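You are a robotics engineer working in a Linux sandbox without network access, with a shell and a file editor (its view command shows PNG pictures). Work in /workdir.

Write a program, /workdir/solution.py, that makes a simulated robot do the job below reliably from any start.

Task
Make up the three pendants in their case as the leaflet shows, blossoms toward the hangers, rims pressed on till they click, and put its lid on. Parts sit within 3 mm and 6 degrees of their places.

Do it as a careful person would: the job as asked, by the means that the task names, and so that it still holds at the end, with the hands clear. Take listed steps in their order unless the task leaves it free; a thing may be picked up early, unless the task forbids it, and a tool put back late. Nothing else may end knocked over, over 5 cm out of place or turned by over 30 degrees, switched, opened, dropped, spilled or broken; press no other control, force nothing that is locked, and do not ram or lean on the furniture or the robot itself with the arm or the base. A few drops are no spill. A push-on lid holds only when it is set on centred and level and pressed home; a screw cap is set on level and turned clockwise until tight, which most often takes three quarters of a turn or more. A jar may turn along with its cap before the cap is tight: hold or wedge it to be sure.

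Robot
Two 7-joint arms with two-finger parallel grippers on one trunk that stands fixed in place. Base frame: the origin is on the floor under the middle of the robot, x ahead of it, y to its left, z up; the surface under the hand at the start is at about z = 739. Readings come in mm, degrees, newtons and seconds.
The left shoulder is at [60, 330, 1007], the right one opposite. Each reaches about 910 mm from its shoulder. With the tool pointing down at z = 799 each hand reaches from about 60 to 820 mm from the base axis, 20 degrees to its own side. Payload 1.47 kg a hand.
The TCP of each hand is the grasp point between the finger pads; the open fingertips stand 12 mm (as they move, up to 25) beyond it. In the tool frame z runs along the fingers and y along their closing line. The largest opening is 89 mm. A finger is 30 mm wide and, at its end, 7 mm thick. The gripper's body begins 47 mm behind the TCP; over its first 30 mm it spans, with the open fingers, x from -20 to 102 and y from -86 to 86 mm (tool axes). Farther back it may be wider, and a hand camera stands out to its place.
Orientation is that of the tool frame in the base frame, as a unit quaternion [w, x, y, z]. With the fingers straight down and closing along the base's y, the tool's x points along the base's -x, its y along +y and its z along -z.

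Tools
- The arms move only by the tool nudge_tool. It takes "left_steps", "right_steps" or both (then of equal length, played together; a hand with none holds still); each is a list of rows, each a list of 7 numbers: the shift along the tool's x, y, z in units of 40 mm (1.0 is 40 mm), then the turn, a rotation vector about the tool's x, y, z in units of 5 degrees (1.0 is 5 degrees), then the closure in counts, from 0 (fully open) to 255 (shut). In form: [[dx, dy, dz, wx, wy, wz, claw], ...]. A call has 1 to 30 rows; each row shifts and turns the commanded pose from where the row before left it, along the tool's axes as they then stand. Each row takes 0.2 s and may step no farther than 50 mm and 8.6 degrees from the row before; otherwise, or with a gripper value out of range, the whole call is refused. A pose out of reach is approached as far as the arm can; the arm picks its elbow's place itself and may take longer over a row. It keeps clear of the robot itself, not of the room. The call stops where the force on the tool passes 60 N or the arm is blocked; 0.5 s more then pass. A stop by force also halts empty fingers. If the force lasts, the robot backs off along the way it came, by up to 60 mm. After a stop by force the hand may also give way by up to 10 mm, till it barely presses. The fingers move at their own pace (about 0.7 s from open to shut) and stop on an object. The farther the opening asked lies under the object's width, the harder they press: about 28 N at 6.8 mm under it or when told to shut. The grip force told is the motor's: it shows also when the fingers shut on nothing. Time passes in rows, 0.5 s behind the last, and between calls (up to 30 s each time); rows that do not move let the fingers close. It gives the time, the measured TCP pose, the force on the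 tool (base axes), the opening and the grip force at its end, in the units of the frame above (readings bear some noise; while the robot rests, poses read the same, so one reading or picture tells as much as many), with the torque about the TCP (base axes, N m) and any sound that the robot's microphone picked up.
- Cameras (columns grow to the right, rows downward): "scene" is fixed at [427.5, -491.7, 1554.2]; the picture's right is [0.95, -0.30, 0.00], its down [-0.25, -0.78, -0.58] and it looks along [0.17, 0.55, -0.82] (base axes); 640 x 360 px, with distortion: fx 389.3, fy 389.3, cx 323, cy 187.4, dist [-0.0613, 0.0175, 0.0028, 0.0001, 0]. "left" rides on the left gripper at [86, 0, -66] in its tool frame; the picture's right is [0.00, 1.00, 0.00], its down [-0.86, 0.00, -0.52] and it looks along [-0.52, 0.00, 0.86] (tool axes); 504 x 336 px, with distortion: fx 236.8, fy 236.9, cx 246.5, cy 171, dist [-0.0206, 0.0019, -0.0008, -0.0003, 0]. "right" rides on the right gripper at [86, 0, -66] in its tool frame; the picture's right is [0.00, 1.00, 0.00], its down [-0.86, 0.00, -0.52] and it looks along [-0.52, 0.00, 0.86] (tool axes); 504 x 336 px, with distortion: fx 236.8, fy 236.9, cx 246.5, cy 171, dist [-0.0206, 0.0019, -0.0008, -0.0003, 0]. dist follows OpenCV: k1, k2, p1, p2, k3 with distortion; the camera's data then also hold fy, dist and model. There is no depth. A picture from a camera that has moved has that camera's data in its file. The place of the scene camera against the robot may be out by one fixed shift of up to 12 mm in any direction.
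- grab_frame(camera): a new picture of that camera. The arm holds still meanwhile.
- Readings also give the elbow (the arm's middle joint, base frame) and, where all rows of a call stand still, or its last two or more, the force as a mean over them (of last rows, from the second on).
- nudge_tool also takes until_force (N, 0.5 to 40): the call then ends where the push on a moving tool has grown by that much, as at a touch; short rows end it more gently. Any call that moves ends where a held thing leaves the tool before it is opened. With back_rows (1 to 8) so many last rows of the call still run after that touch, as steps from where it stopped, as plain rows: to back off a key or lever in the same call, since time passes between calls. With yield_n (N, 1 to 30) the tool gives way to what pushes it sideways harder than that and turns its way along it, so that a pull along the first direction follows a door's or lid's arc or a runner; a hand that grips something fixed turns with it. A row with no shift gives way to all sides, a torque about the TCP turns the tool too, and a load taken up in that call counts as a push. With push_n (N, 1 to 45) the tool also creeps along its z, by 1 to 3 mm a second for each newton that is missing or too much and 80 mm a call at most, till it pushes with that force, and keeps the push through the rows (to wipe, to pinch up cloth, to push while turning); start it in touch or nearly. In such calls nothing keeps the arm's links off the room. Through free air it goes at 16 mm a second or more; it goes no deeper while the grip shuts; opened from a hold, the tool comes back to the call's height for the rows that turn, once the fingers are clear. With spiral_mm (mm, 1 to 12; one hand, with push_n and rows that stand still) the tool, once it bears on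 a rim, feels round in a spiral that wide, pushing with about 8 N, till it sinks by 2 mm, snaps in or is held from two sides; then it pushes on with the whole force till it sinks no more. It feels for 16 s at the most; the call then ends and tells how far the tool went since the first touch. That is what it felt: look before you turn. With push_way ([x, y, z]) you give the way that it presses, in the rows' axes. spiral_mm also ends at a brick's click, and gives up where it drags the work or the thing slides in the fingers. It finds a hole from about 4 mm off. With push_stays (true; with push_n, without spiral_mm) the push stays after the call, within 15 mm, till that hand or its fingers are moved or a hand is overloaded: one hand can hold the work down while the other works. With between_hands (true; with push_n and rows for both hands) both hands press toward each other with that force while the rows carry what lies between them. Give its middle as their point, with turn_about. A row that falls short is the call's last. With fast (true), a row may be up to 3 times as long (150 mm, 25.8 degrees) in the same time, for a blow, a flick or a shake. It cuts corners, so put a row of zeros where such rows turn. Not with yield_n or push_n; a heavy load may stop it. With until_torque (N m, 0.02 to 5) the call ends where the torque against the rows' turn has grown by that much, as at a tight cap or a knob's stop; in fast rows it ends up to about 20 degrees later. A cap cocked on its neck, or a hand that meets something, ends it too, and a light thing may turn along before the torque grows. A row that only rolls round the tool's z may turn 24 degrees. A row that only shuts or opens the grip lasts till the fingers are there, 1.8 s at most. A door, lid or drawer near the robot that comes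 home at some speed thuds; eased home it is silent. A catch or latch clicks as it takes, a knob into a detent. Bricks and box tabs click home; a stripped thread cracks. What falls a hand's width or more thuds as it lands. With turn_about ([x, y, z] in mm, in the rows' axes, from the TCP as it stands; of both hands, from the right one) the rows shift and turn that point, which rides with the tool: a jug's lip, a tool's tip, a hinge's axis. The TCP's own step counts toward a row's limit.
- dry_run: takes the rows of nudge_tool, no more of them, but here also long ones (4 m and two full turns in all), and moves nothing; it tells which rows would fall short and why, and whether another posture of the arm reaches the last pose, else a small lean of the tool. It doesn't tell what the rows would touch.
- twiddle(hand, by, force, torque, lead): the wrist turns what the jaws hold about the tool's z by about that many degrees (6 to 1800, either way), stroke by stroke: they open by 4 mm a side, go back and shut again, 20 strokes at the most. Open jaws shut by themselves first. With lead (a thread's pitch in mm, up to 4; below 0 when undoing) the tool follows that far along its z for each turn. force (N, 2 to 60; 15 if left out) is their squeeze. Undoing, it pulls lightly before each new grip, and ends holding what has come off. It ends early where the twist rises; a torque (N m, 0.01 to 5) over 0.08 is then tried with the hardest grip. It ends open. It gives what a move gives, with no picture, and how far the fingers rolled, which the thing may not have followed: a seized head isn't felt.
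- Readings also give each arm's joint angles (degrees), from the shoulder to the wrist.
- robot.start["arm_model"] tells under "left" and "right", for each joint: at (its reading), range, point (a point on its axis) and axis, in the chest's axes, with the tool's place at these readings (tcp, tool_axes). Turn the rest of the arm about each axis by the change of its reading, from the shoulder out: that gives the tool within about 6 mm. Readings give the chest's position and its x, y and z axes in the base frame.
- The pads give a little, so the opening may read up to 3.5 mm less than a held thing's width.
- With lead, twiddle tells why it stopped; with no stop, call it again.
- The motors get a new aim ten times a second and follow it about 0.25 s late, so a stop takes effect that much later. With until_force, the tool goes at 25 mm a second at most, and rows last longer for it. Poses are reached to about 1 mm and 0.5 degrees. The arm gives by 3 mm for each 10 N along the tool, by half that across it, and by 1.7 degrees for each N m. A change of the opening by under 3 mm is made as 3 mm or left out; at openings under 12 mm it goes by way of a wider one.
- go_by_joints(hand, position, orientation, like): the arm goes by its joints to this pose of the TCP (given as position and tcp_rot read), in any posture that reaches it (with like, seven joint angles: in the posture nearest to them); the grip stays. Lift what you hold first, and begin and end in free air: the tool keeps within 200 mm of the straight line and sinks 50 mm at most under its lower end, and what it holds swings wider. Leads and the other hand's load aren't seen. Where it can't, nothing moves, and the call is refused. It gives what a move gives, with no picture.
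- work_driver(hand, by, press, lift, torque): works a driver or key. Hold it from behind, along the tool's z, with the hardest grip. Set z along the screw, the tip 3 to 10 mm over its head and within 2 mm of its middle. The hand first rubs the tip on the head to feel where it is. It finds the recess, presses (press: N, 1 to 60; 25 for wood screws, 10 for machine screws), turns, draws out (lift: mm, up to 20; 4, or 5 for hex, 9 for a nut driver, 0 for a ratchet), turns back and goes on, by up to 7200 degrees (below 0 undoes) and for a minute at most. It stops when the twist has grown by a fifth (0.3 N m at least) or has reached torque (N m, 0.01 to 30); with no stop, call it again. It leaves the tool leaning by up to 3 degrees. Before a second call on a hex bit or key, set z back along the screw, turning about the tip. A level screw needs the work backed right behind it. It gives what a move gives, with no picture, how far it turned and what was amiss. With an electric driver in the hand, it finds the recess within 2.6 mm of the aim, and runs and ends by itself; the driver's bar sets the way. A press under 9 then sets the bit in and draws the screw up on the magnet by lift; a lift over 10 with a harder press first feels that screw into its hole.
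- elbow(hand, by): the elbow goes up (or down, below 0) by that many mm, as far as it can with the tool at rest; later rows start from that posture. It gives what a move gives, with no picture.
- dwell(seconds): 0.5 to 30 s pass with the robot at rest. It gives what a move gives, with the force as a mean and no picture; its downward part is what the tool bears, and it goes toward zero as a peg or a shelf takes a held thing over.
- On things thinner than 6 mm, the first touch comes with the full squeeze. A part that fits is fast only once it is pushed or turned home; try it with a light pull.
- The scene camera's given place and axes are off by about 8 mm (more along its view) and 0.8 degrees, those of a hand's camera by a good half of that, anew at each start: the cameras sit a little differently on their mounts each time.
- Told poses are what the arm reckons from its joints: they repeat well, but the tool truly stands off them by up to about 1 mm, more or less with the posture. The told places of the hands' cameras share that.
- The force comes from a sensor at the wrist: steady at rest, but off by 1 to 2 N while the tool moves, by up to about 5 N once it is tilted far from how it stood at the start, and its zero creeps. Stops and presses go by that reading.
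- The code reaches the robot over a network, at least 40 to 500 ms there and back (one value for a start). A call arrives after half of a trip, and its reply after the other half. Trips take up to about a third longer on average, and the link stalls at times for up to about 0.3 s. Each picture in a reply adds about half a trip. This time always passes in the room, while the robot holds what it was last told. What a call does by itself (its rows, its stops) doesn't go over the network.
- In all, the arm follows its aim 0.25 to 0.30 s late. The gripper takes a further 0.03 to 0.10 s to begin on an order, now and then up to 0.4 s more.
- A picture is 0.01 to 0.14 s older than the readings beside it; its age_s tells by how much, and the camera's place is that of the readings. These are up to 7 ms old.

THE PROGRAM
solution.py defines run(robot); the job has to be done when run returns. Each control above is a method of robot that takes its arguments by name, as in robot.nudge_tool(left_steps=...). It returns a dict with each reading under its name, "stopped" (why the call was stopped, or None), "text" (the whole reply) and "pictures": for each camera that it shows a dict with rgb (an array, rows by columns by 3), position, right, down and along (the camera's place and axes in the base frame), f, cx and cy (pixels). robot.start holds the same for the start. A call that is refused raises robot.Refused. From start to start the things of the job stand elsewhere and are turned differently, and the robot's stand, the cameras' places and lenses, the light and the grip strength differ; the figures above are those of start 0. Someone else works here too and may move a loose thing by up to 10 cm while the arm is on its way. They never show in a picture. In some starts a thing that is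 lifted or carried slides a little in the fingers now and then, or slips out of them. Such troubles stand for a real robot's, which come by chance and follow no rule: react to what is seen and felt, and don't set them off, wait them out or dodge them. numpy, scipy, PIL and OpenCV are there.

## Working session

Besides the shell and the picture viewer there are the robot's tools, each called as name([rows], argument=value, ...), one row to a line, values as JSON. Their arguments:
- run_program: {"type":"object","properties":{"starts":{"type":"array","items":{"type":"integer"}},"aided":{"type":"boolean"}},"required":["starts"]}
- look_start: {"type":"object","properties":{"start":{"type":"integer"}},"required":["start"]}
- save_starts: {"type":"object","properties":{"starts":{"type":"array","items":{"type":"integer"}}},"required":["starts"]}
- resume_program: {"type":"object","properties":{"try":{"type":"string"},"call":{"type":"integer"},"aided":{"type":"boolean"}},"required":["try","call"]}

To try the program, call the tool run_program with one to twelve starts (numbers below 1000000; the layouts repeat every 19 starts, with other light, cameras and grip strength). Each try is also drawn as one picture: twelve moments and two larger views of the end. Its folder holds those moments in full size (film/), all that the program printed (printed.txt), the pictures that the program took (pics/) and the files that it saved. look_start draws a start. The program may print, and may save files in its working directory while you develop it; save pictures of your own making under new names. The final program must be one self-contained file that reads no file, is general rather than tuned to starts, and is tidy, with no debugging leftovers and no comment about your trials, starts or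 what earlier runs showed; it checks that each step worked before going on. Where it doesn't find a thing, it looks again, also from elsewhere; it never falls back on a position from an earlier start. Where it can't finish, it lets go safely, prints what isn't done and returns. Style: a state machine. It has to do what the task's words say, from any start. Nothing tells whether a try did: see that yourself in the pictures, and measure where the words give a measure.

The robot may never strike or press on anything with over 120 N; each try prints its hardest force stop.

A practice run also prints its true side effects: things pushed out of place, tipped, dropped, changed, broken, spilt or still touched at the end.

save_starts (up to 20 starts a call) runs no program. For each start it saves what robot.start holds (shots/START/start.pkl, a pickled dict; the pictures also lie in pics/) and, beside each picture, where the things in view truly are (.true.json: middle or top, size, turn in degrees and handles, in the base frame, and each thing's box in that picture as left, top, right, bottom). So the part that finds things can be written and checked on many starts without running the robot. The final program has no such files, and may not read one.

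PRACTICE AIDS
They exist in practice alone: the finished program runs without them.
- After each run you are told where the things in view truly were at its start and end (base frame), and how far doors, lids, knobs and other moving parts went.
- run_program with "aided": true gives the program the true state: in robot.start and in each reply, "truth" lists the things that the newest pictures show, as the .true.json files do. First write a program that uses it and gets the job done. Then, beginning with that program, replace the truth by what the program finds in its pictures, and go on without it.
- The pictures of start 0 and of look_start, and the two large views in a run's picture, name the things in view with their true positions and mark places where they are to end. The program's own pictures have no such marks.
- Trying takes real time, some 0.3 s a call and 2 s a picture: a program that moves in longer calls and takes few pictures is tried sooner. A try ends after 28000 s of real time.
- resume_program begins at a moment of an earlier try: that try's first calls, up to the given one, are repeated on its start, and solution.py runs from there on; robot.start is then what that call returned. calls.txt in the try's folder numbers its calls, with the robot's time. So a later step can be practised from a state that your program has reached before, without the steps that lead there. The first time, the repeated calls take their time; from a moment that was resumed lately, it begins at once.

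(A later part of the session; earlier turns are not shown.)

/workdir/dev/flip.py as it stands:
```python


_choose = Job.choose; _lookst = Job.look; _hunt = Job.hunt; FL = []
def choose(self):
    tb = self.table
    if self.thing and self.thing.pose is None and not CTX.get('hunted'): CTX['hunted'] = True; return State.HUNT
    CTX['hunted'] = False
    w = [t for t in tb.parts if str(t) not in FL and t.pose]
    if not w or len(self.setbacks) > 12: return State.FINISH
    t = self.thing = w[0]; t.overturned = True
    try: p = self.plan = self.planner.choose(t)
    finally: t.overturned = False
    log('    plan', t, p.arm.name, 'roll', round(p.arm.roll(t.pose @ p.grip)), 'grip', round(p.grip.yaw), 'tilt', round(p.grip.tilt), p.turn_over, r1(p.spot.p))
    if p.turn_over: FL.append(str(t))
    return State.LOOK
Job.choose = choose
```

```bash
cd /workdir/dev && wc -l p1.py p2.py p3.py p4.py dbg.py inject.py flip.py && cat p1.py
```

```text
  697 p1.py
  178 p2.py
  391 p3.py
  426 p4.py
   88 dbg.py
   25 inject.py
   16 flip.py
 1821 total
"""Make up three pendants in their case and put the lid on.

The hand cameras survey the table and are calibrated on the case. Then, in the
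leaflet's order, each part is looked at, picked, measured in the fingers,
lowered into its place by feel and checked; rims and lid are pressed home.
Lengths are in mm, angles in degrees, forces in N, poses in the base frame.
"""
import enum
from dataclasses import dataclass, replace
from functools import cached_property
from itertools import product

import cv2
import numpy as np
from scipy.optimize import least_squares, linear_sum_assignment
from scipy.spatial import cKDTree
from scipy.spatial.transform import Rotation


# ------------------------------------------------------------------ geometry

DOWN = np.diag([-1.0, 1.0, -1.0])


def rotation(x=0.0, y=0.0, z=0.0):
    """The rotation matrix of a rotation vector."""
    return cv2.Rodrigues(np.radians([x, y, z]).astype(float))[0]


def rotation_vector(matrix):
    return Rotation.from_matrix(matrix).as_rotvec(degrees=True)


def wrap(angle, period=360.0):
    return (angle + period / 2) % period - period / 2


def length(vector):
    return np.linalg.norm(vector, axis=-1)


def best(scored):
    """Of tuples that begin with a score, the one with the highest."""
    return max(scored, key=lambda entry: entry[0])


def grid(xs, ys):
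    """All pairs (x, y), in an array of len(ys) x len(xs) x 2."""
    return np.stack(np.meshgrid(xs, ys), -1).astype(float)


def at_height(xy, z):
    xy = np.asarray(xy, float)
    return np.concatenate([xy, np.broadcast_to(z, xy.shape[:-1])[..., None]], -1)


class Pose:
    """A position p and an orientation R."""

    def __init__(self, p=(0, 0, 0), R=np.eye(3)):
        self.p, self.R = np.array(p, float), R

    @staticmethod
    def level(p, yaw):
        return Pose(p, rotation(z=yaw))

    @staticmethod
    def tool(p, yaw, pitch=0.0, lean=0.0):
        """Fingers down. At yaw 0 the camera is on the robot's side. Pitch swings the
        fingers toward the camera's side, lean along their closing line."""
        return Pose(p, rotation(z=yaw) @ rotation(x=lean) @ rotation(y=pitch) @ DOWN)

    def __matmul__(self, other):
        return Pose(self.p + self.R @ other.p, self.R @ other.R)

    def __call__(self, points):
        return np.asarray(points, float) @ self.R.T + self.p

    @property
    def inverse(self):
        return Pose(-self.R.T @ self.p, self.R.T)

    @property
    def yaw(self):
        return np.degrees(np.arctan2(-self.R[0, 1], self.R[1, 1]))

    @property
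    def tilt(self):
        return np.degrees(np.arccos(min(1.0, abs(self.R[2, 2]))))

    def moved(self, shift):
        return Pose(self.p + shift, self.R)

    def raised(self, dz):
        return self.moved([0, 0, dz])

    def at_z(self, z):
        return self.raised(z - self.p[2])

    def turned(self, angle):
        """Turned about its own z axis."""
        return Pose(self.p, self.R @ rotation(z=angle))


@dataclass(frozen=True)
class Outline:
    """An ellipse or, with a corner radius, a rounded rectangle; a, b are half sizes."""
    a: float
    b: float
    corner: float = None

    def grown(self, d):
        return Outline(self.a + d, self.b + d, self.corner and max(self.corner + d, 0.5))

    def sample(self, spacing=1.5):
        """Points along the outline and their outward normals."""
        a, b, r = self.a, self.b, self.corner

        def steps(span):
            n = max(1, round(span / spacing))
            return (np.arange(n) + 0.5) / n
        if r is None:
            t = steps((a + b) * np.pi / 4) * np.pi / 2
            points = np.c_[a * np.cos(t), b * np.sin(t)]
            normals = np.c_[b * np.cos(t), a * np.sin(t)]
        else:
            u, v, t = steps(a - r), steps(b - r), steps(r * np.pi / 2) * np.pi / 2
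            arc = np.c_[np.cos(t), np.sin(t)]
            points = np.r_[np.c_[a + 0 * v, v * (b - r)], arc * r + [a - r, b - r],
                           np.c_[u * (a - r), b + 0 * u]]
            normals = np.r_[np.c_[1 + 0 * v, 0 * v], arc, np.c_[0 * u, 1 + 0 * u]]
        mirrors = [(1, 1), (-1, 1), (-1, -1), (1, -1)]
        normals = normals / length(normals)[:, None]
        return np.vstack([points * m for m in mirrors]), np.vstack([normals * m for m in mirrors])

    def distance(self, xy):
        """About how far points lie outside the outline (below 0: inside)."""
        if self.corner is None:
            return length(xy) * (1 - 1 / np.maximum(length(xy / [self.a, self.b]), 1e-6))
        q = np.abs(xy) - [self.a - self.corner, self.b - self.corner]
        return length(np.maximum(q, 0)) + np.minimum(q.max(-1), 0) - self.corner

    def width(self, angle):
        """The width between two pads that close along this direction."""
        way = np.array([np.cos(np.radians(angle)), np.sin(np.radians(angle))])
        return 2 * (self.sample(0.5)[0] @ way).max()

    def prism(self, bottom, top):
        points = self.sample(4.0)[0]
        return np.r_[at_height(points, bottom), at_height(points, top)]


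# ---------------------------------------------------------- the things' shapes
# Proportions of the kit. Its actual size is measured on the case. A thing's
# origin is the middle of its underside; +y is the way to hanger and blossom.

SHAPES = {"oval": Outline(15.2, 20.85), "round": Outline(17.85, 17.85),
          "square": Outline(16.1, 16.1, 5.0)}
SYMMETRY = {"oval": 180, "round": 0, "square": 90}
POCKETS = {"oval": (-67.0, -5.72), "round": (0.0, -5.72), "square": (67.0, -5.72)}
MAT_BORDER = 6.58
PLINTH, PLINTH_TOP = Outline(109.8, 45.65, 3.0), 14.5
FELT, FELT_TOP = Outline(102.1, 37.9, 3.0), 21.1
LID, LID_TOP, LID_WALL = Outline(108.76, 44.5, 1.5), 28.2, 5.4
KNOB, KNOB_BOTTOM, KNOB_TOP = Outline(8.45, 8.45), 37.0, 46.2
EYE, EYE_HOLE, EYE_OFFSET, EYE_TOP = Outline(5.56, 5.56), Outline(2.9, 2.9), 6.85, 2.6
BORDER = {"setting": 2.0, "glass": 0.08, "rim": 4.1}
WALL_TOP = {"setting": 8.1, "glass": 7.6, "rim": 8.3}
DOME_RISE = 3.8
SETTING_FLOOR = 3.5
FENCE_TOP, PIN_TOP = 3.0, 7.0
# The flower, in parts of the glass's half sizes: the blossom's x, y and radius;
# each leaf's x, y, half length and lean.
BLOSSOM = (0.0, 0.31, 0.48)
LEAVES = ((-0.235, -0.315, 0.28, -25), (0.3, -0.37, 0.28, 25),
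          (-0.17, -0.65, 0.18, -15), (0.22, -0.685, 0.18, 20))
# The outline of the rose, which alone shows how the round glass is turned.
ROSE = ((-5.6, 15.1), (-6.6, 14.4), (-7.2, 12.4), (-9.7, 10.7), (-8.8, 5.6), (-7.7, 4.2),
        (-8.2, 1.2), (-7.0, -1.6), (-7.0, -2.8), (-8.5, -3.2), (-8.8, -4.0), (-5.6, -7.1),
        (-0.7, -8.1), (-1.1, -10.4), (-5.6, -10.2), (-6.4, -11.0), (-4.8, -12.3), (-1.0, -13.4),
        (0.3, -15.7), (0.2, -13.5), (4.0, -13.4), (6.3, -11.5), (3.8, -10.9), (0.1, -12.0),
        (0.2, -9.2), (5.2, -9.0), (8.0, -7.2), (9.7, -5.1), (9.3, -4.3), (6.7, -4.1),
        (2.1, -6.0), (1.0, -5.9), (1.7, -3.7), (4.1, -2.6), (7.4, -2.4), (9.9, 1.0),
        (9.6, 2.9), (8.4, 4.2), (8.7, 6.9), (7.9, 7.9), (8.6, 11.3), (8.2, 12.3),
        (7.0, 12.9), (3.7, 12.6), (0.2, 14.7), (-2.7, 14.2))

NEAR, FAR, ALL = 1, -1, 0


def edge_row(outline, z, side, spacing=1.5, centre=(0, 0), keep=None, brighter=0):
    """Samples of an edge, as rows of point, outward normal, side and polarity.

    side tells where the edge shows: on the side NEAR the camera, the FAR one or ALL round.
    brighter is 1 if the outside is the brighter side, -1 if the inside is, 0 if unknown.
    """
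    points, normals = outline.sample(spacing)
    if keep:
        chosen = keep(points, normals)
        points, normals = points[chosen], normals[chosen]
    ones = np.ones(len(points))
    return np.c_[points + centre, z * ones, normals, 0 * ones, side * ones, brighter * ones]


def straight(points, normals):
    return np.abs(normals).max(1) > 0.999


def clear_of_fence(shape):
    """Selects the stretches of a pocket's outline on which no fence stands."""
    def keep(points, normals):
        angle = np.degrees(np.arctan2(points[:, 1] / shape.b, np.abs(points[:, 0]) / shape.a))
        return (np.abs(angle) < 27) | ((angle > 70) & (angle < 80))
    return keep


def case_edges():
    rows = [edge_row(shape.grown(MAT_BORDER), FELT_TOP, ALL, 2.0, POCKETS[name],
                     clear_of_fence(shape), brighter=-1) for name, shape in SHAPES.items()]
    return np.vstack(rows + [edge_row(FELT, FELT_TOP - 0.4, FAR, 4.0, keep=straight),
                             edge_row(PLINTH, PLINTH_TOP, FAR, 4.0, keep=straight)])


def lid_edges(on_table=True):
    inner = LID.grown(-LID_WALL)
    rows = [edge_row(LID, 0.0, NEAR, 3.0, keep=straight),
            edge_row(LID.grown(-0.2), LID_TOP, FAR, 3.0, keep=straight),
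            edge_row(inner, LID_TOP - 0.2, NEAR, 3.0, keep=straight),
            edge_row(KNOB, KNOB_TOP - 0.2, FAR), edge_row(KNOB, KNOB_BOTTOM, NEAR)]
    if on_table:
        rows.append(edge_row(inner.grown(0.15), 0.0, FAR, 3.0, keep=straight))
    return np.vstack(rows)


def eye_edges(shape, overturned):
    centre = (0, shape.b + BORDER["setting"] + EYE_OFFSET)
    top = WALL_TOP["setting"] + 0.3 if overturned else EYE_TOP

    def free(points, normals):
        return normals[:, 1] > -0.6
    return np.vstack([edge_row(EYE, top - EYE_TOP + 0.1, NEAR, 1.0, centre, free),
                      edge_row(EYE, top, FAR, 1.0, centre, free),
                      edge_row(EYE_HOLE, top - 0.6, ALL, 1.0, centre)])


def dome(shape, xy):
    """The points of a glass's top over xy, and how far out they lie (1 at its edge)."""
    out = length(xy) / np.maximum(length(xy) - shape.distance(xy), 1.0)
    return at_height(xy, WALL_TOP["glass"] + DOME_RISE * np.clip(1 - out ** 2, 0, 1)), out


def rose_edges():
    rows = []
    for a, b in zip(np.array(ROSE), np.roll(ROSE, -1, 0)):
        count = max(1, round(length(b - a)))
        points, _ = dome(SHAPES["round"], a + np.outer((np.arange(count) + 0.5) / count, b - a))
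        rows += [[*point, *(b - a)[::-1] * [1, -1] / length(b - a), 0, ALL, 1] for point in points]
    return np.array(rows)


def part_edges(kind, shape, seated=False):
    """The edges of a part, without eye or flower; seated: without the hidden foot."""
    outer, top = shape.grown(BORDER[kind]), WALL_TOP[kind]
    foot = [] if seated else [edge_row(outer, 0.1, NEAR)]
    if kind == "glass":
        return np.vstack(foot + [edge_row(outer, top, ALL, brighter=-1)])
    if kind == "setting":
        return np.vstack(foot + [edge_row(outer.grown(-0.15), top + 0.3, FAR),
                                 edge_row(outer.grown(-0.9), top - 1.0, ALL),
                                 edge_row(outer.grown(-0.9), 3.2, FAR)])
    return np.vstack(foot + [edge_row(outer.grown(-0.2), top - 0.15, FAR),
                             edge_row(outer.grown(-5.23), top + 0.15, NEAR),
                             edge_row(outer.grown(-4.4), 4.16, FAR)])


def groove_edges(shape):
    return edge_row(shape.grown(BORDER["rim"] - 1.8), WALL_TOP["rim"], ALL)


def underside_edges(kind, shape):
    """The edges of a part that lies upside down; its origin is then below its top face."""
    outer, top = shape.grown(BORDER[kind]), WALL_TOP[kind] + 0.3
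    if kind == "glass":
        return np.vstack([edge_row(outer, DOME_RISE, NEAR), edge_row(outer, DOME_RISE + top, ALL)])
    rows = [edge_row(outer, 0.1, NEAR), edge_row(outer, top, ALL)]
    if kind == "rim":
        rows += [groove_edges(shape), edge_row(outer.grown(-5.2), 0.1, FAR)]
    return np.vstack(rows)


def scaled(edges, scale):
    return edges * np.r_[scale, scale, scale, np.ones(5)]


def fingertip(opening):
    """How far the fingertips stand beyond the TCP at this opening."""
    return np.interp(opening, [0, 19, 33, 40, 47, 54, 68, 89],
                     [24.4, 25.0, 24.3, 23.8, 23.1, 21.9, 18.8, 11.8])


def finger_boxes(opening):
    """The corners of boxes that enclose the two fingers, in the tool frame."""
    y, z = opening / 2, fingertip(opening)
    spans = [(16, y - 0.3, y + 7.5, z - 45, z + 0.5), (16, y, y + 14, z - 50, z - 16),
             (14, y, y + 40, z - 62, z - 42)]
    return [np.array([[a, sign * b, c] for a in (-x, x) for b in (y0, y1) for c in (z0, z1)])
            for x, y0, y1, z0, z1 in spans for sign in (1, -1)]


# -------------------------------------------------------------------- vision

def lookup(image, uv, method=cv2.INTER_LINEAR):
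    if not uv.size:
        return np.zeros(uv.shape[:-1] + image.shape[2:], np.float32)
    uv = uv.astype(np.float32)
    return cv2.remap(image, uv[..., 0], uv[..., 1], method)


def blur(image, sigma):
    return cv2.GaussianBlur(image, (0, 0), sigma)


def gradients(image):
    smooth = blur(image, 0.5)
    return cv2.Scharr(smooth, -1, 1, 0) / 32, cv2.Scharr(smooth, -1, 0, 1) / 32


def edge_field(image, valid):
    """Sharp edges as (cos, sin) of twice their direction, and their strength (0 to 1)."""
    gx, gy = (g - blur(g, 2.5) for g in gradients(image))
    xx, yy, xy = (blur(product.sum(2), 0.7) for product in (gx * gx, gy * gy, gx * gy))
    total = cv2.dilate(xx + yy, np.ones((3, 3))) + 2 * np.median((xx + yy)[valid]) + 0.3
    return np.dstack([xx - yy, 2 * xy, xx + yy]) / total[..., None]


class View:
    """A hand camera's picture.

    tool is the TCP's pose at that moment. mount is the camera's shift and turn from its
    told place; all views of a camera share this array, and the calibration fills it in.
    """

    def __init__(self, picture, tool, opening, mount):
        self.picture, self.tool, self.opening, self.mount = picture, tool, opening, mount
        self.told = self.told_pose(picture)
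        self.rgb = np.asarray(picture["rgb"], np.float32)

    @staticmethod
    def told_pose(picture):
        u, _, v = np.linalg.svd(np.array([picture[k] for k in ("right", "down", "along")], float).T)
        return Pose(picture["position"], u @ v)

    @property
    def camera(self):
        return self.told @ Pose(self.mount[:3], rotation(*self.mount[3:]))

    @cached_property
    def gradient(self):
        return gradients(self.rgb)

    @cached_property
    def brightness(self):
        return blur(self.rgb.mean(2), 2.5) + 15

    @cached_property
    def edges(self):
        return edge_field(self.rgb, self.free() > 0)

    def project(self, points):
        return self.pixels(self.camera.inverse(points))

    def pixels(self, local):
        """Where points that are given in the camera's frame show."""
        lens, depth = self.picture, np.maximum(local[..., 2], 1.0)
        x, y = local[..., 0] / depth, local[..., 1] / depth
        k1, k2, p1, p2, k3 = lens.get("dist", (0,) * 5)
        r = np.minimum(x * x + y * y, 4.0)
        gain = 1 + r * (k1 + r * (k2 + r * k3))
        u = x * gain + 2 * p1 * x * y + p2 * (r + 2 * np.minimum(x * x, 4.0))
        v = y * gain + 2 * p2 * x * y + p1 * (r + 2 * np.minimum(y * y, 4.0))
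< truncated lines 389-427 >
...       weight = strength / (strength + 0.08 * lookup(self.brightness, uv[:, None]) + 1e-6)
        before, here, after = strength[:, :-2], strength[:, 1:-1], strength[:, 2:]
        weight, steps = weight[:, 1:-1] * ((here > before) & (here >= after)), steps[1:-1]
        peak = np.arange(len(uv)), (weight * np.exp(-0.5 * (steps / reach) ** 2)).argmax(1)
        bend = np.minimum(before[peak] - 2 * here[peak] + after[peak], -1e-6)
        offset = steps[peak[1]] + np.clip((before - after)[peak] / bend, -1, 1) / 4
        return points, uv, across, pull, offset, weight[peak]

    def follow(self, field, points, normals, tangents, sides):
        """How well an edge field follows a model, for many poses of its samples at once."""
        camera = self.camera
        axes, rays = np.float32(camera.R), points - np.float32(camera.p)
        seen = sides * np.einsum("nmk,nmk->nm", rays, normals) <= 0
        local, way = rays @ axes, tangents @ axes
        x, y = (way[..., k] * local[..., 2] - local[..., k] * way[..., 2] for k in (0, 1))
        found = lookup(field, self.pixels(local))
        along = (found[..., 0] * (y * y - x * x) - found[..., 1] * 2 * x * y) / (x * x + y * y + 1e-6)
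        return (along * seen).sum(1) / (seen.sum(1) + 1)

    def plan(self, points, steepest=58.0):
        """The picture laid out on a grid of points, and how far each point can be trusted."""
        uv, ray = self.project(points), points - self.camera.p
        upright = -ray[..., 2] / length(ray)
        trust = lookup(self.free(margin=7), uv, cv2.INTER_NEAREST)
        trust *= np.clip((upright - np.cos(np.radians(steepest))) * 5, 0, 1)
        uv = np.clip(uv, 0, np.array(self.rgb.shape[1::-1]) - 1)
        return lookup(self.rgb, uv), trust.astype(np.float32)


def agreement(edges, pose, views, shifts=np.zeros((1, 2)), masks=None):
    """How well the pictures' edges follow the model (up to 1), for each level shift of it."""
    total, count = np.zeros(len(shifts)), 0.1 * len(edges)
    for view, free in zip(views, masks or [view.free() for view in views]):
        _, points, uv, across, slope = view.visible(edges, pose, free)
        camera = view.camera
        farther = 1 + np.outer(shifts @ camera.R[:2, 2], 1 / camera.inverse(points)[:, 2])
        moves = np.tensordot(shifts, slope[:, :2], (1, 1)) / np.maximum(farther, 0.2)[..., None]
        found = lookup(view.edges, uv + moves)
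        x, y = across.T
        total += found[..., 0] @ (x * x - y * y) + found[..., 1] @ (2 * x * y)
        count += len(uv)
    return total / count


def search(edges, pose, views, radius, step, turns=(0,), hidden_by=()):
    """The best agreement, with its pose, among shifts and turns of a pose."""
    line = np.arange(-radius, radius + step / 2, step)
    shifts, masks = grid(line, line).reshape(-1, 2), [view.free(hidden_by) for view in views]
    scores = np.array([agreement(edges, pose.turned(t), views, shifts, masks) for t in turns])
    i, j = np.unravel_index(scores.argmax(), scores.shape)
    return scores[i, j], pose.turned(turns[i]).moved(at_height(shifts[j], 0))


def fit(edges, pose, views, slack, reaches=(2, 1.5, 1, 1), hidden_by=()):
    """Fit a model to the pictures' edges; gives the agreement and the pose.

    slack tells how far the pose may be out: level shift, height, tilt, yaw.
    """
    spread = np.array(slack, float)[[0, 0, 1, 2, 2, 3]] + 1e-3
    masks, total = [view.free(hidden_by) for view in views], np.zeros(6)
    for reach in reaches:
        marks = [view.marks(edges, pose, free, reach) for view, free in zip(views, masks)]
        points, _, _, pull, offset, weight = (np.concatenate(column) for column in zip(*marks))
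        J, step = np.c_[pull, np.radians(np.cross(points - pose.p, pull))], np.zeros(6)
        for tolerance in np.array([1.0, 0.6, 0.4, 0.3, 0.3]) * reach:
            w = 4 * weight ** 2 / (1 + ((offset - J @ step) / tolerance) ** 2) / reach ** 2
            step = np.linalg.solve(J.T @ (J * w[:, None]) + np.diag(spread ** -2.0),
                                   J.T @ (w * offset) - total / spread ** 2)
        total += step
        pose = Pose(pose.p + step[:3], rotation(*step[3:]) @ pose.R)
    return agreement(edges, pose, views, masks=masks)[0], pose


def leaders(scores, xy, count, each):
    """The indices of the best scores, with no more than each from one patch of the table."""
    patches = np.floor(xy / 18) @ [1, 1000]
    order = np.lexsort((-scores, patches))
    order = order[np.arange(len(order)) - np.searchsorted(patches[order], patches[order]) < each]
    return order[np.argsort(-scores[order])[:count]]


def credit(attitude):
    """Seen edge on, a ring fits any straight edge, so such a fit counts for less."""
    return 0.7 + 0.3 * attitude[..., 2, 2]


def roam(edges, pose, views, radius, height, random):
    """Poses of any attitude, around and over a pose, at which a model fits well.

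    Many random poses climb in the pictures' blurred edges, which are sharpened step by step.
    """
    a, b = np.abs(edges[:, :2]).max(0)
    swing = 1 / np.array([b, a, max(a, b) / 2])
    edges = edges[np.linspace(0, len(edges) - 1, 90).astype(int)]
    model = np.float32([edges[:, :3], edges[:, 3:6], np.cross([0, 0, 1], edges[:, 3:6])])

    def attitudes(states):
        return pose.R @ Rotation.from_euler("XYZ", states[..., 3:]).as_matrix()

    def rate(states, fields):
        turns = np.float32(attitudes(states))
        points, normals, tangents = model[:, None] @ turns.transpose(0, 2, 1)
        points += states[:, None, :3]
        return credit(turns) * sum(view.follow(field, points, normals, tangents, edges[:, 6])
                                   for view, field in zip(views, fields))
    places = pose.p + random.uniform([-radius, -radius, 0], [radius, radius, height], (40000, 3))
    states = np.c_[places, random.laplace(0, [6, 6, 10], places.shape) * swing]
    for sigma, count, each, tries in ((3.0, 600, 16, 40), (1.8, 200, 8, 60), (0.9, 70, 4, 100)):
        fields = [blur(view.edges[..., :2] * view.free()[..., None], sigma) for view in views]
        scores = np.concatenate([rate(some, fields) for some in np.array_split(states, 40)])
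        chosen = leaders(scores, states[:, :2], count, each)
        states, scores = states[chosen], scores[chosen]
        for _ in range(tries):
            trials = states + random.normal(0, 0.4 * sigma, states.shape) * np.r_[1, 1, 2, 2 * swing]
            rated = rate(trials, fields)
            states[rated > scores] = trials[rated > scores]
            scores = np.maximum(rated, scores)
    return [Pose(state[:3], attitudes(state)) for state in states[leaders(scores, states[:, :2], 16, 2)]]


def sight_case(pose, view, radius):
    """The case in the picture of a camera that is not yet calibrated."""
    edges, ray = case_edges(), pose.p - view.camera.p
    found = [search(edges[::2], pose.moved(ray * k), [view], radius, 2.0, (-3, 0, 3))
             for k in np.arange(-0.12, 0.13, 0.03)]
    return best(fit(edges, pose, [view], (10, 15, 1.5, 5), (4, 3, 2, 1.5, 1, 1))
                for _, pose in sorted(found, key=lambda entry: entry[0])[-3:])


def calibrate(series):
    """Fill in the cameras' mounts from a series of (view, pose of the case in it) for each.

    Gives the table's height, the kit's scale and the largest error that is left (pixels).
    """
    marks = [[] for _ in series]
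    for rows, sightings in zip(marks, series):
        for view, pose in sightings:
            points, uv, across, _, offset, weight = view.marks(case_edges(), pose, view.free(), 1)
            rows.append((view, pose.inverse(points), uv + across * offset[:, None], across, weight))

    def errors(x):
        found = []
        for rows, own in zip(marks, x[2:].reshape(-1, 9)):
            case = Pose.level([*own[6:8], x[0]], own[8])
            for view, points, uv, across, weight in rows:
                view.mount[:] = own[:6]
                found.append(weight * ((view.project(case(points * x[1])) - uv) * across).sum(1))
        return found

    def residuals(x):
        mounts = x[2:].reshape(-1, 9)[:, :6] / [5, 5, 8, 0.6, 0.6, 0.6]
        return np.concatenate(errors(x) + [0.3 * mounts.ravel()])
    last = [sightings[-1] for sightings in series]
    first = np.concatenate([[last[0][1].p[2], 1.0]]
                           + [np.r_[view.mount, pose.p[:2], pose.yaw] for view, pose in last])
    x = least_squares(residuals, first, loss="soft_l1", f_scale=0.2, x_scale="jac").x
    return x[0], x[1], max(np.percentile(np.abs(error), 70) for error in errors(x))


def read_flower(shape, pose, scale, views, period):
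    """Read a glass's flower: how well it shows (up to 1) and the turn that aligns the pose with it."""
    line = np.arange(-21, 21.1, 0.5)
    xy = grid(line, line)
    top, radius = dome(shape, xy)
    leaf, bloom, seen = (np.zeros(radius.shape, np.float32) for _ in range(3))
    for view in views:
        uv = view.project(pose(top * scale))
        free = lookup(view.free(), uv, cv2.INTER_NEAREST) * (radius < 0.88)
        border = (free > 0) & (radius > 0.7)
        if border.sum() > 100:
            tint = np.log(lookup(view.rgb, uv) + 8)
            tint -= tint.mean(2, keepdims=True)
            tint -= np.median(tint[border], 0)
            green = np.minimum(tint[..., 1] - tint[..., 0], tint[..., 1] - tint[..., 2])
            leaf += free * np.clip(green / 0.25, 0, 1)
            bloom += free * np.clip(length(tint) / 0.2 - 0.7, 0, 1) * (green < 0)
            seen += free
    leaf, bloom = leaf / np.maximum(seen, 1), bloom / np.maximum(seen, 1)
    size, unit = np.array([shape.a, shape.b]), xy[length(xy) < 5] / 5
    disc = (unit * BLOSSOM[2] + BLOSSOM[:2]) * size
    blades = np.vstack([(unit * [half, half / 3]) @ rotation(z=lean).T[:2, :2] + (x, y)
                        for x, y, half, lean in LEAVES]) * size
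    turns = np.arange(0, 360, period or 0.5)
    spin = np.array([rotation(z=t)[:2, :2] for t in turns])

    def cover(image, spots):
        return lookup(image, (np.einsum("tij,nj->tni", spin, spots) - line[0]) * 2).mean(1)
    leaves, blossom = cover(leaf, blades), cover(bloom, disc)
    i = (leaves + blossom).argmax()
    return min(2 * leaves[i], 1.0) * min(1.5 * blossom[i], 1.0), turns[i]


def read_eye(edges, pose, views, period):
    """Find a setting's eye: how well it shows and the turn that aligns the pose with it."""
    masks = [view.free() for view in views]
    shifts = grid([-0.7, 0, 0.7], [-0.7, 0, 0.7]).reshape(-1, 2)
    turns = np.arange(0, 360, period or 3)
    scores = [agreement(edges, pose.turned(t), views, shifts, masks).max() for t in turns]
    return max(scores), turns[np.argmax(scores)]


class TableMap:
    """Pictures laid out on the table's plane, one cell to the millimetre."""
    XS, YS = np.arange(220.0, 940.0), np.arange(-620.0, 560.0)

    def __init__(self, views, z):
        self.views, self.z = views, z

    def cells(self, height, step=1):
        return at_height(grid(self.XS[::step], self.YS[::step]), self.z + height)

    def peaks(self, score, step, least, apart):
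        """The places where a map of scores peaks, best first."""
        size = int(apart / step) | 1
        rows, columns = np.nonzero((score == cv2.dilate(score, np.ones((size, size)))) & (score > least))
        order = np.argsort(-score[rows, columns])
        return [(r, c, np.array([self.XS[c * step], self.YS[r * step], self.z]))
                for r, c in zip(rows[order], columns[order])]

    def rings(self, height=6.0):
        """The places around which the edges run in a ring of a part's size."""
        xy = grid(np.arange(-27, 28), np.arange(-27, 28))
        band = (length(xy) > 14) & (length(xy) < 24.5)
        angle = 2 * np.arctan2(xy[..., 1], xy[..., 0])
        kernels = [(f(angle) * band / band.sum()).astype(np.float32) for f in (np.cos, np.sin)]
        total, weight = 0.0, 0.3
        for view in self.views:
            image, trust = view.plan(self.cells(height))
            if trust.any():
                edges = edge_field(image, trust > 0) * trust[..., None]
                total = total + sum(cv2.filter2D(edges[..., k], -1, kernels[k]) for k in (0, 1))
                weight = weight + cv2.blur(trust, (41, 41))
        return [place for _, _, place in self.peaks(blur(total / weight, 1.5), 1, 0.04, 41)]

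    def frames(self, feature, pattern, height, span):
        """Poses at which a large pattern best matches a feature of the pictures' colours."""
        step = 4
        total, weight = 0.0, 1e-3
        for view in self.views:
            image, trust = view.plan(self.cells(height, step), 62.0)
            if trust.any():
                value = feature(np.log(image + 10))
                total, weight = total + (value - np.median(value[trust > 0])) * trust, weight + trust
        image = (total / weight).astype(np.float32)
        xy = at_height(grid(np.arange(-34, 35), np.arange(-34, 35)) * step, 0)
        yaws = np.arange(0, span, 5)
        scores = []
        for yaw in yaws:
            kernel = pattern((xy @ rotation(z=yaw))[..., :2]).astype(np.float32)
            kernel /= np.where(kernel > 0, kernel[kernel > 0].sum(), -kernel[kernel < 0].sum())
            scores.append(cv2.filter2D(image, -1, kernel, borderType=cv2.BORDER_CONSTANT))
        scores = np.array(scores)
        return [Pose.level(place, yaws[scores[:, r, c].argmax()])
                for r, c, place in self.peaks(scores.max(0), step, 0.03, 100)[:4]]

    def cases(self):
        """Where green felt with three gaps shows."""
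        def pattern(xy):
            gaps = np.min([SHAPES[n].distance(xy - POCKETS[n]) for n in SHAPES], 0) < MAT_BORDER
            return np.where((FELT.distance(xy) < 0) & ~gaps, 1, -1) * (FELT.distance(xy) < 16)
        return self.frames(lambda c: c[..., 1] - c[..., 0] + 0.3 * (c[..., 2] - c[..., 1]),
                           pattern, FELT_TOP, 360)

    def lids(self):
        """Where a dark, not green frame of the lid's size shows."""
        def pattern(xy):
            out = np.abs(LID.distance(xy) + LID_WALL / 2)
            return 1.0 * (out < 5) - 1.0 * ((out > 16) & (out < 28))
        return self.frames(lambda c: 0.5 * c[..., 0] - 1.5 * c[..., 1], pattern, LID_TOP / 2, 180)

    def clutter(self, step=4):
        """The cells where all views see sharp edges or which none sees: anything but bare table."""
        cells, least = self.cells(0.0, step), np.inf
        for view in self.views:
            gx, gy = (g - blur(g, 2.5) for g in view.gradient)
            contrast = blur(np.sqrt((gx * gx + gy * gy).mean(2)) / view.brightness, 0.7)
            sharp = view.edges[..., 2] * np.minimum(contrast / 0.04, 1)
            busy = lookup(cv2.dilate(blur(sharp, 2.0), np.ones((7, 7))), view.project(cells))
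            least = np.minimum(least, np.where(view.plan(cells, 62.0)[1] > 0, busy, np.inf))
        return cells[least > 0.3][:, :2]
```

```bash
cd /workdir/dev && cat p2.py && cat mk.sh
```

```text
# ---------------------------------------------------------------------- arms

class Setback(Exception):
    """A step did not go as expected."""


class Slip(Setback):
    """What was held has left the fingers."""


class Missing(Setback):
    """Something has to be looked for all over the table."""


class Arm:
    """One arm with its gripper and camera.

    Rows are steps from the commanded pose, which is not told: aim is its estimate.
    """
    WRIST_BACK, WRIST_OFFSET, SPAN = 247.0, 76.0, 634.0
    FULLY_OPEN = 88.8

    def __init__(self, robot, name, readings):
        self.robot, self.name, self.readings = robot, name, readings
        self.side = 1 if name == "left" else -1
        self.shoulder = np.add(readings["chest position"], readings["arm_model"][name]["point"][0])
        self.mount, self.heard = np.zeros(6), ""
        self.claw = self.counts(self.opening)
        self.aim = self.pose

    @property
    def pose(self):
        w, x, y, z = self.readings[self.name + "_tcp_rot"]
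        return Pose(self.readings[self.name + "_position"], Rotation.from_quat([x, y, z, w]).as_matrix())

    @property
    def opening(self):
        return self.readings[self.name + "_grip_width"]

    @property
    def contorted(self):
        """Whether the arm has drifted far from its plain elbow-up posture."""
        return (np.abs(self.readings[self.name + "_joint angles"][::2]) > [100, 55, 90, 168]).any()

    def counts(self, opening):
        return int(np.clip(round(255 * (1 - opening / self.FULLY_OPEN)), 0, 255))

    def bearing(self, point):
        x, y = point[:2] - self.shoulder[:2]
        return np.degrees(np.arctan2(y, x))

    def outward(self, point):
        """The yaw at which the wrist is in the middle of its range: camera away from the shoulder."""
        return self.bearing(point) + 180

    def roll(self, pose):
        return wrap(pose.yaw - self.outward(pose([0, 0, -self.WRIST_BACK])))

    def overreach(self, pose):
        """How much too far from the shoulder a pose lies (below 0: in reach)."""
        x, y, z = pose.inverse(self.shoulder)
        return np.hypot(z + self.WRIST_BACK, np.hypot(x, y) - self.WRIST_OFFSET) - self.SPAN

    def in_reach(self, pose):
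        """The pose, drawn toward the shoulder as far as needed."""
        inward = rotation(z=self.bearing(pose.p)) @ [-1, 0, 0]
        for _ in range(3):
            pose = pose.moved(inward * 1.2 * max(self.overreach(pose), 0))
        return pose

    def line(self, start, end, step):
        """Poses along a straight line, on which the wrist turns the way round that its range allows."""
        turn = wrap(end.yaw - start.yaw)
        swing = wrap(self.bearing(end.p) - self.bearing(start.p)) + self.roll(end) - self.roll(start)
        turn += 360 * round((swing - turn) / 360)
        first, last = (rotation_vector(rotation(z=-p.yaw) @ p.R @ DOWN) for p in (start, end))
        count = int(max(length(end.p - start.p) / step, np.hypot(turn, length(last - first)) / 7)) + 1
        return [Pose(start.p + k * (end.p - start.p),
                     rotation(z=start.yaw + k * turn) @ rotation(*first + k * (last - first)) @ DOWN)
                for k in np.arange(1, count + 1) / count]

    def note(self, reply):
        self.readings.update(reply)
        self.heard += reply.get("heard") or ""
        return reply

    def play(self, poses, **options):
        """One call along the poses. Gives why it was stopped, or None."""
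        steps = [a.inverse @ b for a, b in zip([self.aim] + poses, poses)]
        rows = [[*(s.p / 40).tolist(), *(rotation_vector(s.R) / 5).tolist(), self.claw] for s in steps]
        stopped = self.note(self.robot.nudge_tool(**{self.name + "_steps": rows}, **options))["stopped"]
        aim, pose = poses[-1], self.pose
        if stopped:
            aim = min(poses, key=lambda p: abs(p.p[2] - pose.p[2])).at_z(pose.p[2])
        shift, turn = pose.p - aim.p, rotation_vector(pose.R @ aim.R.T)
        share = 0.25 if length(shift) < 1.5 and length(turn) < 0.7 else 1.0
        self.aim = Pose(aim.p + share * shift, rotation(*share * turn) @ aim.R)
        if "left the tool" in (stopped or ""):
            raise Slip(f"something slipped out of the {self.name} hand")
        return stopped

    def move(self, *goals, step=40.0, leeway=8.0):
        """Through free air, by way of the goals; the arm may fall short by leeway."""
        def filled(corners):
            return [pose for ends in zip([self.aim] + corners, corners) for pose in self.line(*ends, step)]
        poses = filled([self.in_reach(pose) for pose in filled(list(goals))[:-1]] + [goals[-1]] * 3)
        while poses:
            stretch, poses = poses[:30], poses[30:]
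            stopped = self.play(stretch)
            miss = self.aim.inverse @ stretch[-1]
            if stopped or length(miss.p) > leeway or length(rotation_vector(miss.R)) > leeway / 2:
                raise Setback(f"the {self.name} arm did not get there ({stopped or 'fell short'})")
            poses = filled(poses)

    def swing(self, goal):
        """By the joints, into the plain elbow-up posture. For an empty hand high over the table."""
        x, y, z = goal([0, 0, -self.WRIST_BACK]) - self.shoulder
        bend = np.clip(np.hypot(np.hypot(x, y) - self.WRIST_OFFSET, z) / 650, 0, 1)
        like = [-self.side * self.bearing(goal.p), 60 * bend - 20, 0, 190 - 130 * bend, 0, 50,
                self.side * self.roll(goal)]
        self.note(self.robot.go_by_joints(
            hand=self.name, position=goal.p.tolist(), like=[float(angle) for angle in like],
            orientation=np.roll(Rotation.from_matrix(goal.R).as_quat(), 1).tolist()))
        self.aim = self.pose
        if length(self.aim.p - goal.p) > 10:
            raise Setback(f"the {self.name} arm did not swing there")

    def grip(self, opening):
        self.claw = self.counts(opening)
        self.play([self.aim] * 2)

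    def touch(self, goal, force=4.0):
        """Sink toward a pose until the push has grown by force. Tells if it touched."""
        step = max(length(goal.p - self.aim.p) / 29, 1.0)
        return bool(self.play(self.line(self.aim, goal, step), until_force=force))

    @property
    def pressing_way(self):
        """The way to press without dragging: under load the arm gives by turning about its shoulder."""
        drop, reach = self.shoulder[2] - self.aim.p[2], length((self.aim.p - self.shoulder)[:2])
        return rotation(z=self.bearing(self.aim.p)) @ [-drop, 0, -reach] / np.hypot(drop, reach)

    def press(self, force, step=2.0):
        """From a touch, push down with this force and ease off again."""
        start, way = self.aim, self.pressing_way
        poses = [start.moved(way * depth) for depth in np.arange(step, 8 + 1.3 * force, step)]
        if not self.play(poses, until_force=force):
            self.aim = poses[-1]
            self.play(poses[::-6] + [start] * 2)

    def feel_round(self):
        """Search in a small spiral for the place where what is held sinks."""
        way = (self.aim.R.T @ self.pressing_way).tolist()
        self.play([self.aim] * 6, push_n=10, push_way=way, spiral_mm=2.5)

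    def lift(self, height):
        """Straight up from a contact, which may have left the commanded pose below the true one."""
        self.play([self.aim.raised(height * share) for share in (0.5, 1, 1, 1)])

    def look(self):
        picture = self.note(self.robot.grab_frame(camera=self.name))["pictures"][self.name]
        return View(picture, self.pose, self.opening, self.mount)


def hand_points(opening):
    """Points on the fingers, the camera and the gripper's body, in the tool frame."""
    y, z = opening / 2, fingertip(opening)
    finger = [(y, z), (y + 7, z), (y + 8, z - 12), (y + 14, z - 24), (y + 22, z - 42), (y + 42, z - 60)]
    return np.array([[x, sign * b, c] for x in (-15, -5, 5, 15) for sign in (1, -1) for b, c in finger]
                    + [[x, b, -47] for x in (72, 102) for b in (-17, 17)]
                    + [[x, b, -85] for x in (-55, 40) for b in (-55, 0, 55)]
                    + [[-60, b, -135] for b in (-40, 0, 40)], float)


def lowest_tip(tool, opening):
    return tool(hand_points(opening)[:48])[:, 2].min()
#!/bin/sh
cd /workdir/dev
cat p1.py p2.py p3.py p4.py > prog.py
if [ "$1" = final ]; then cp prog.py ../solution.py; else cat prog.py dbg.py $1 > ../solution.py; fi
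python -m py_compile prog.py && echo built
```

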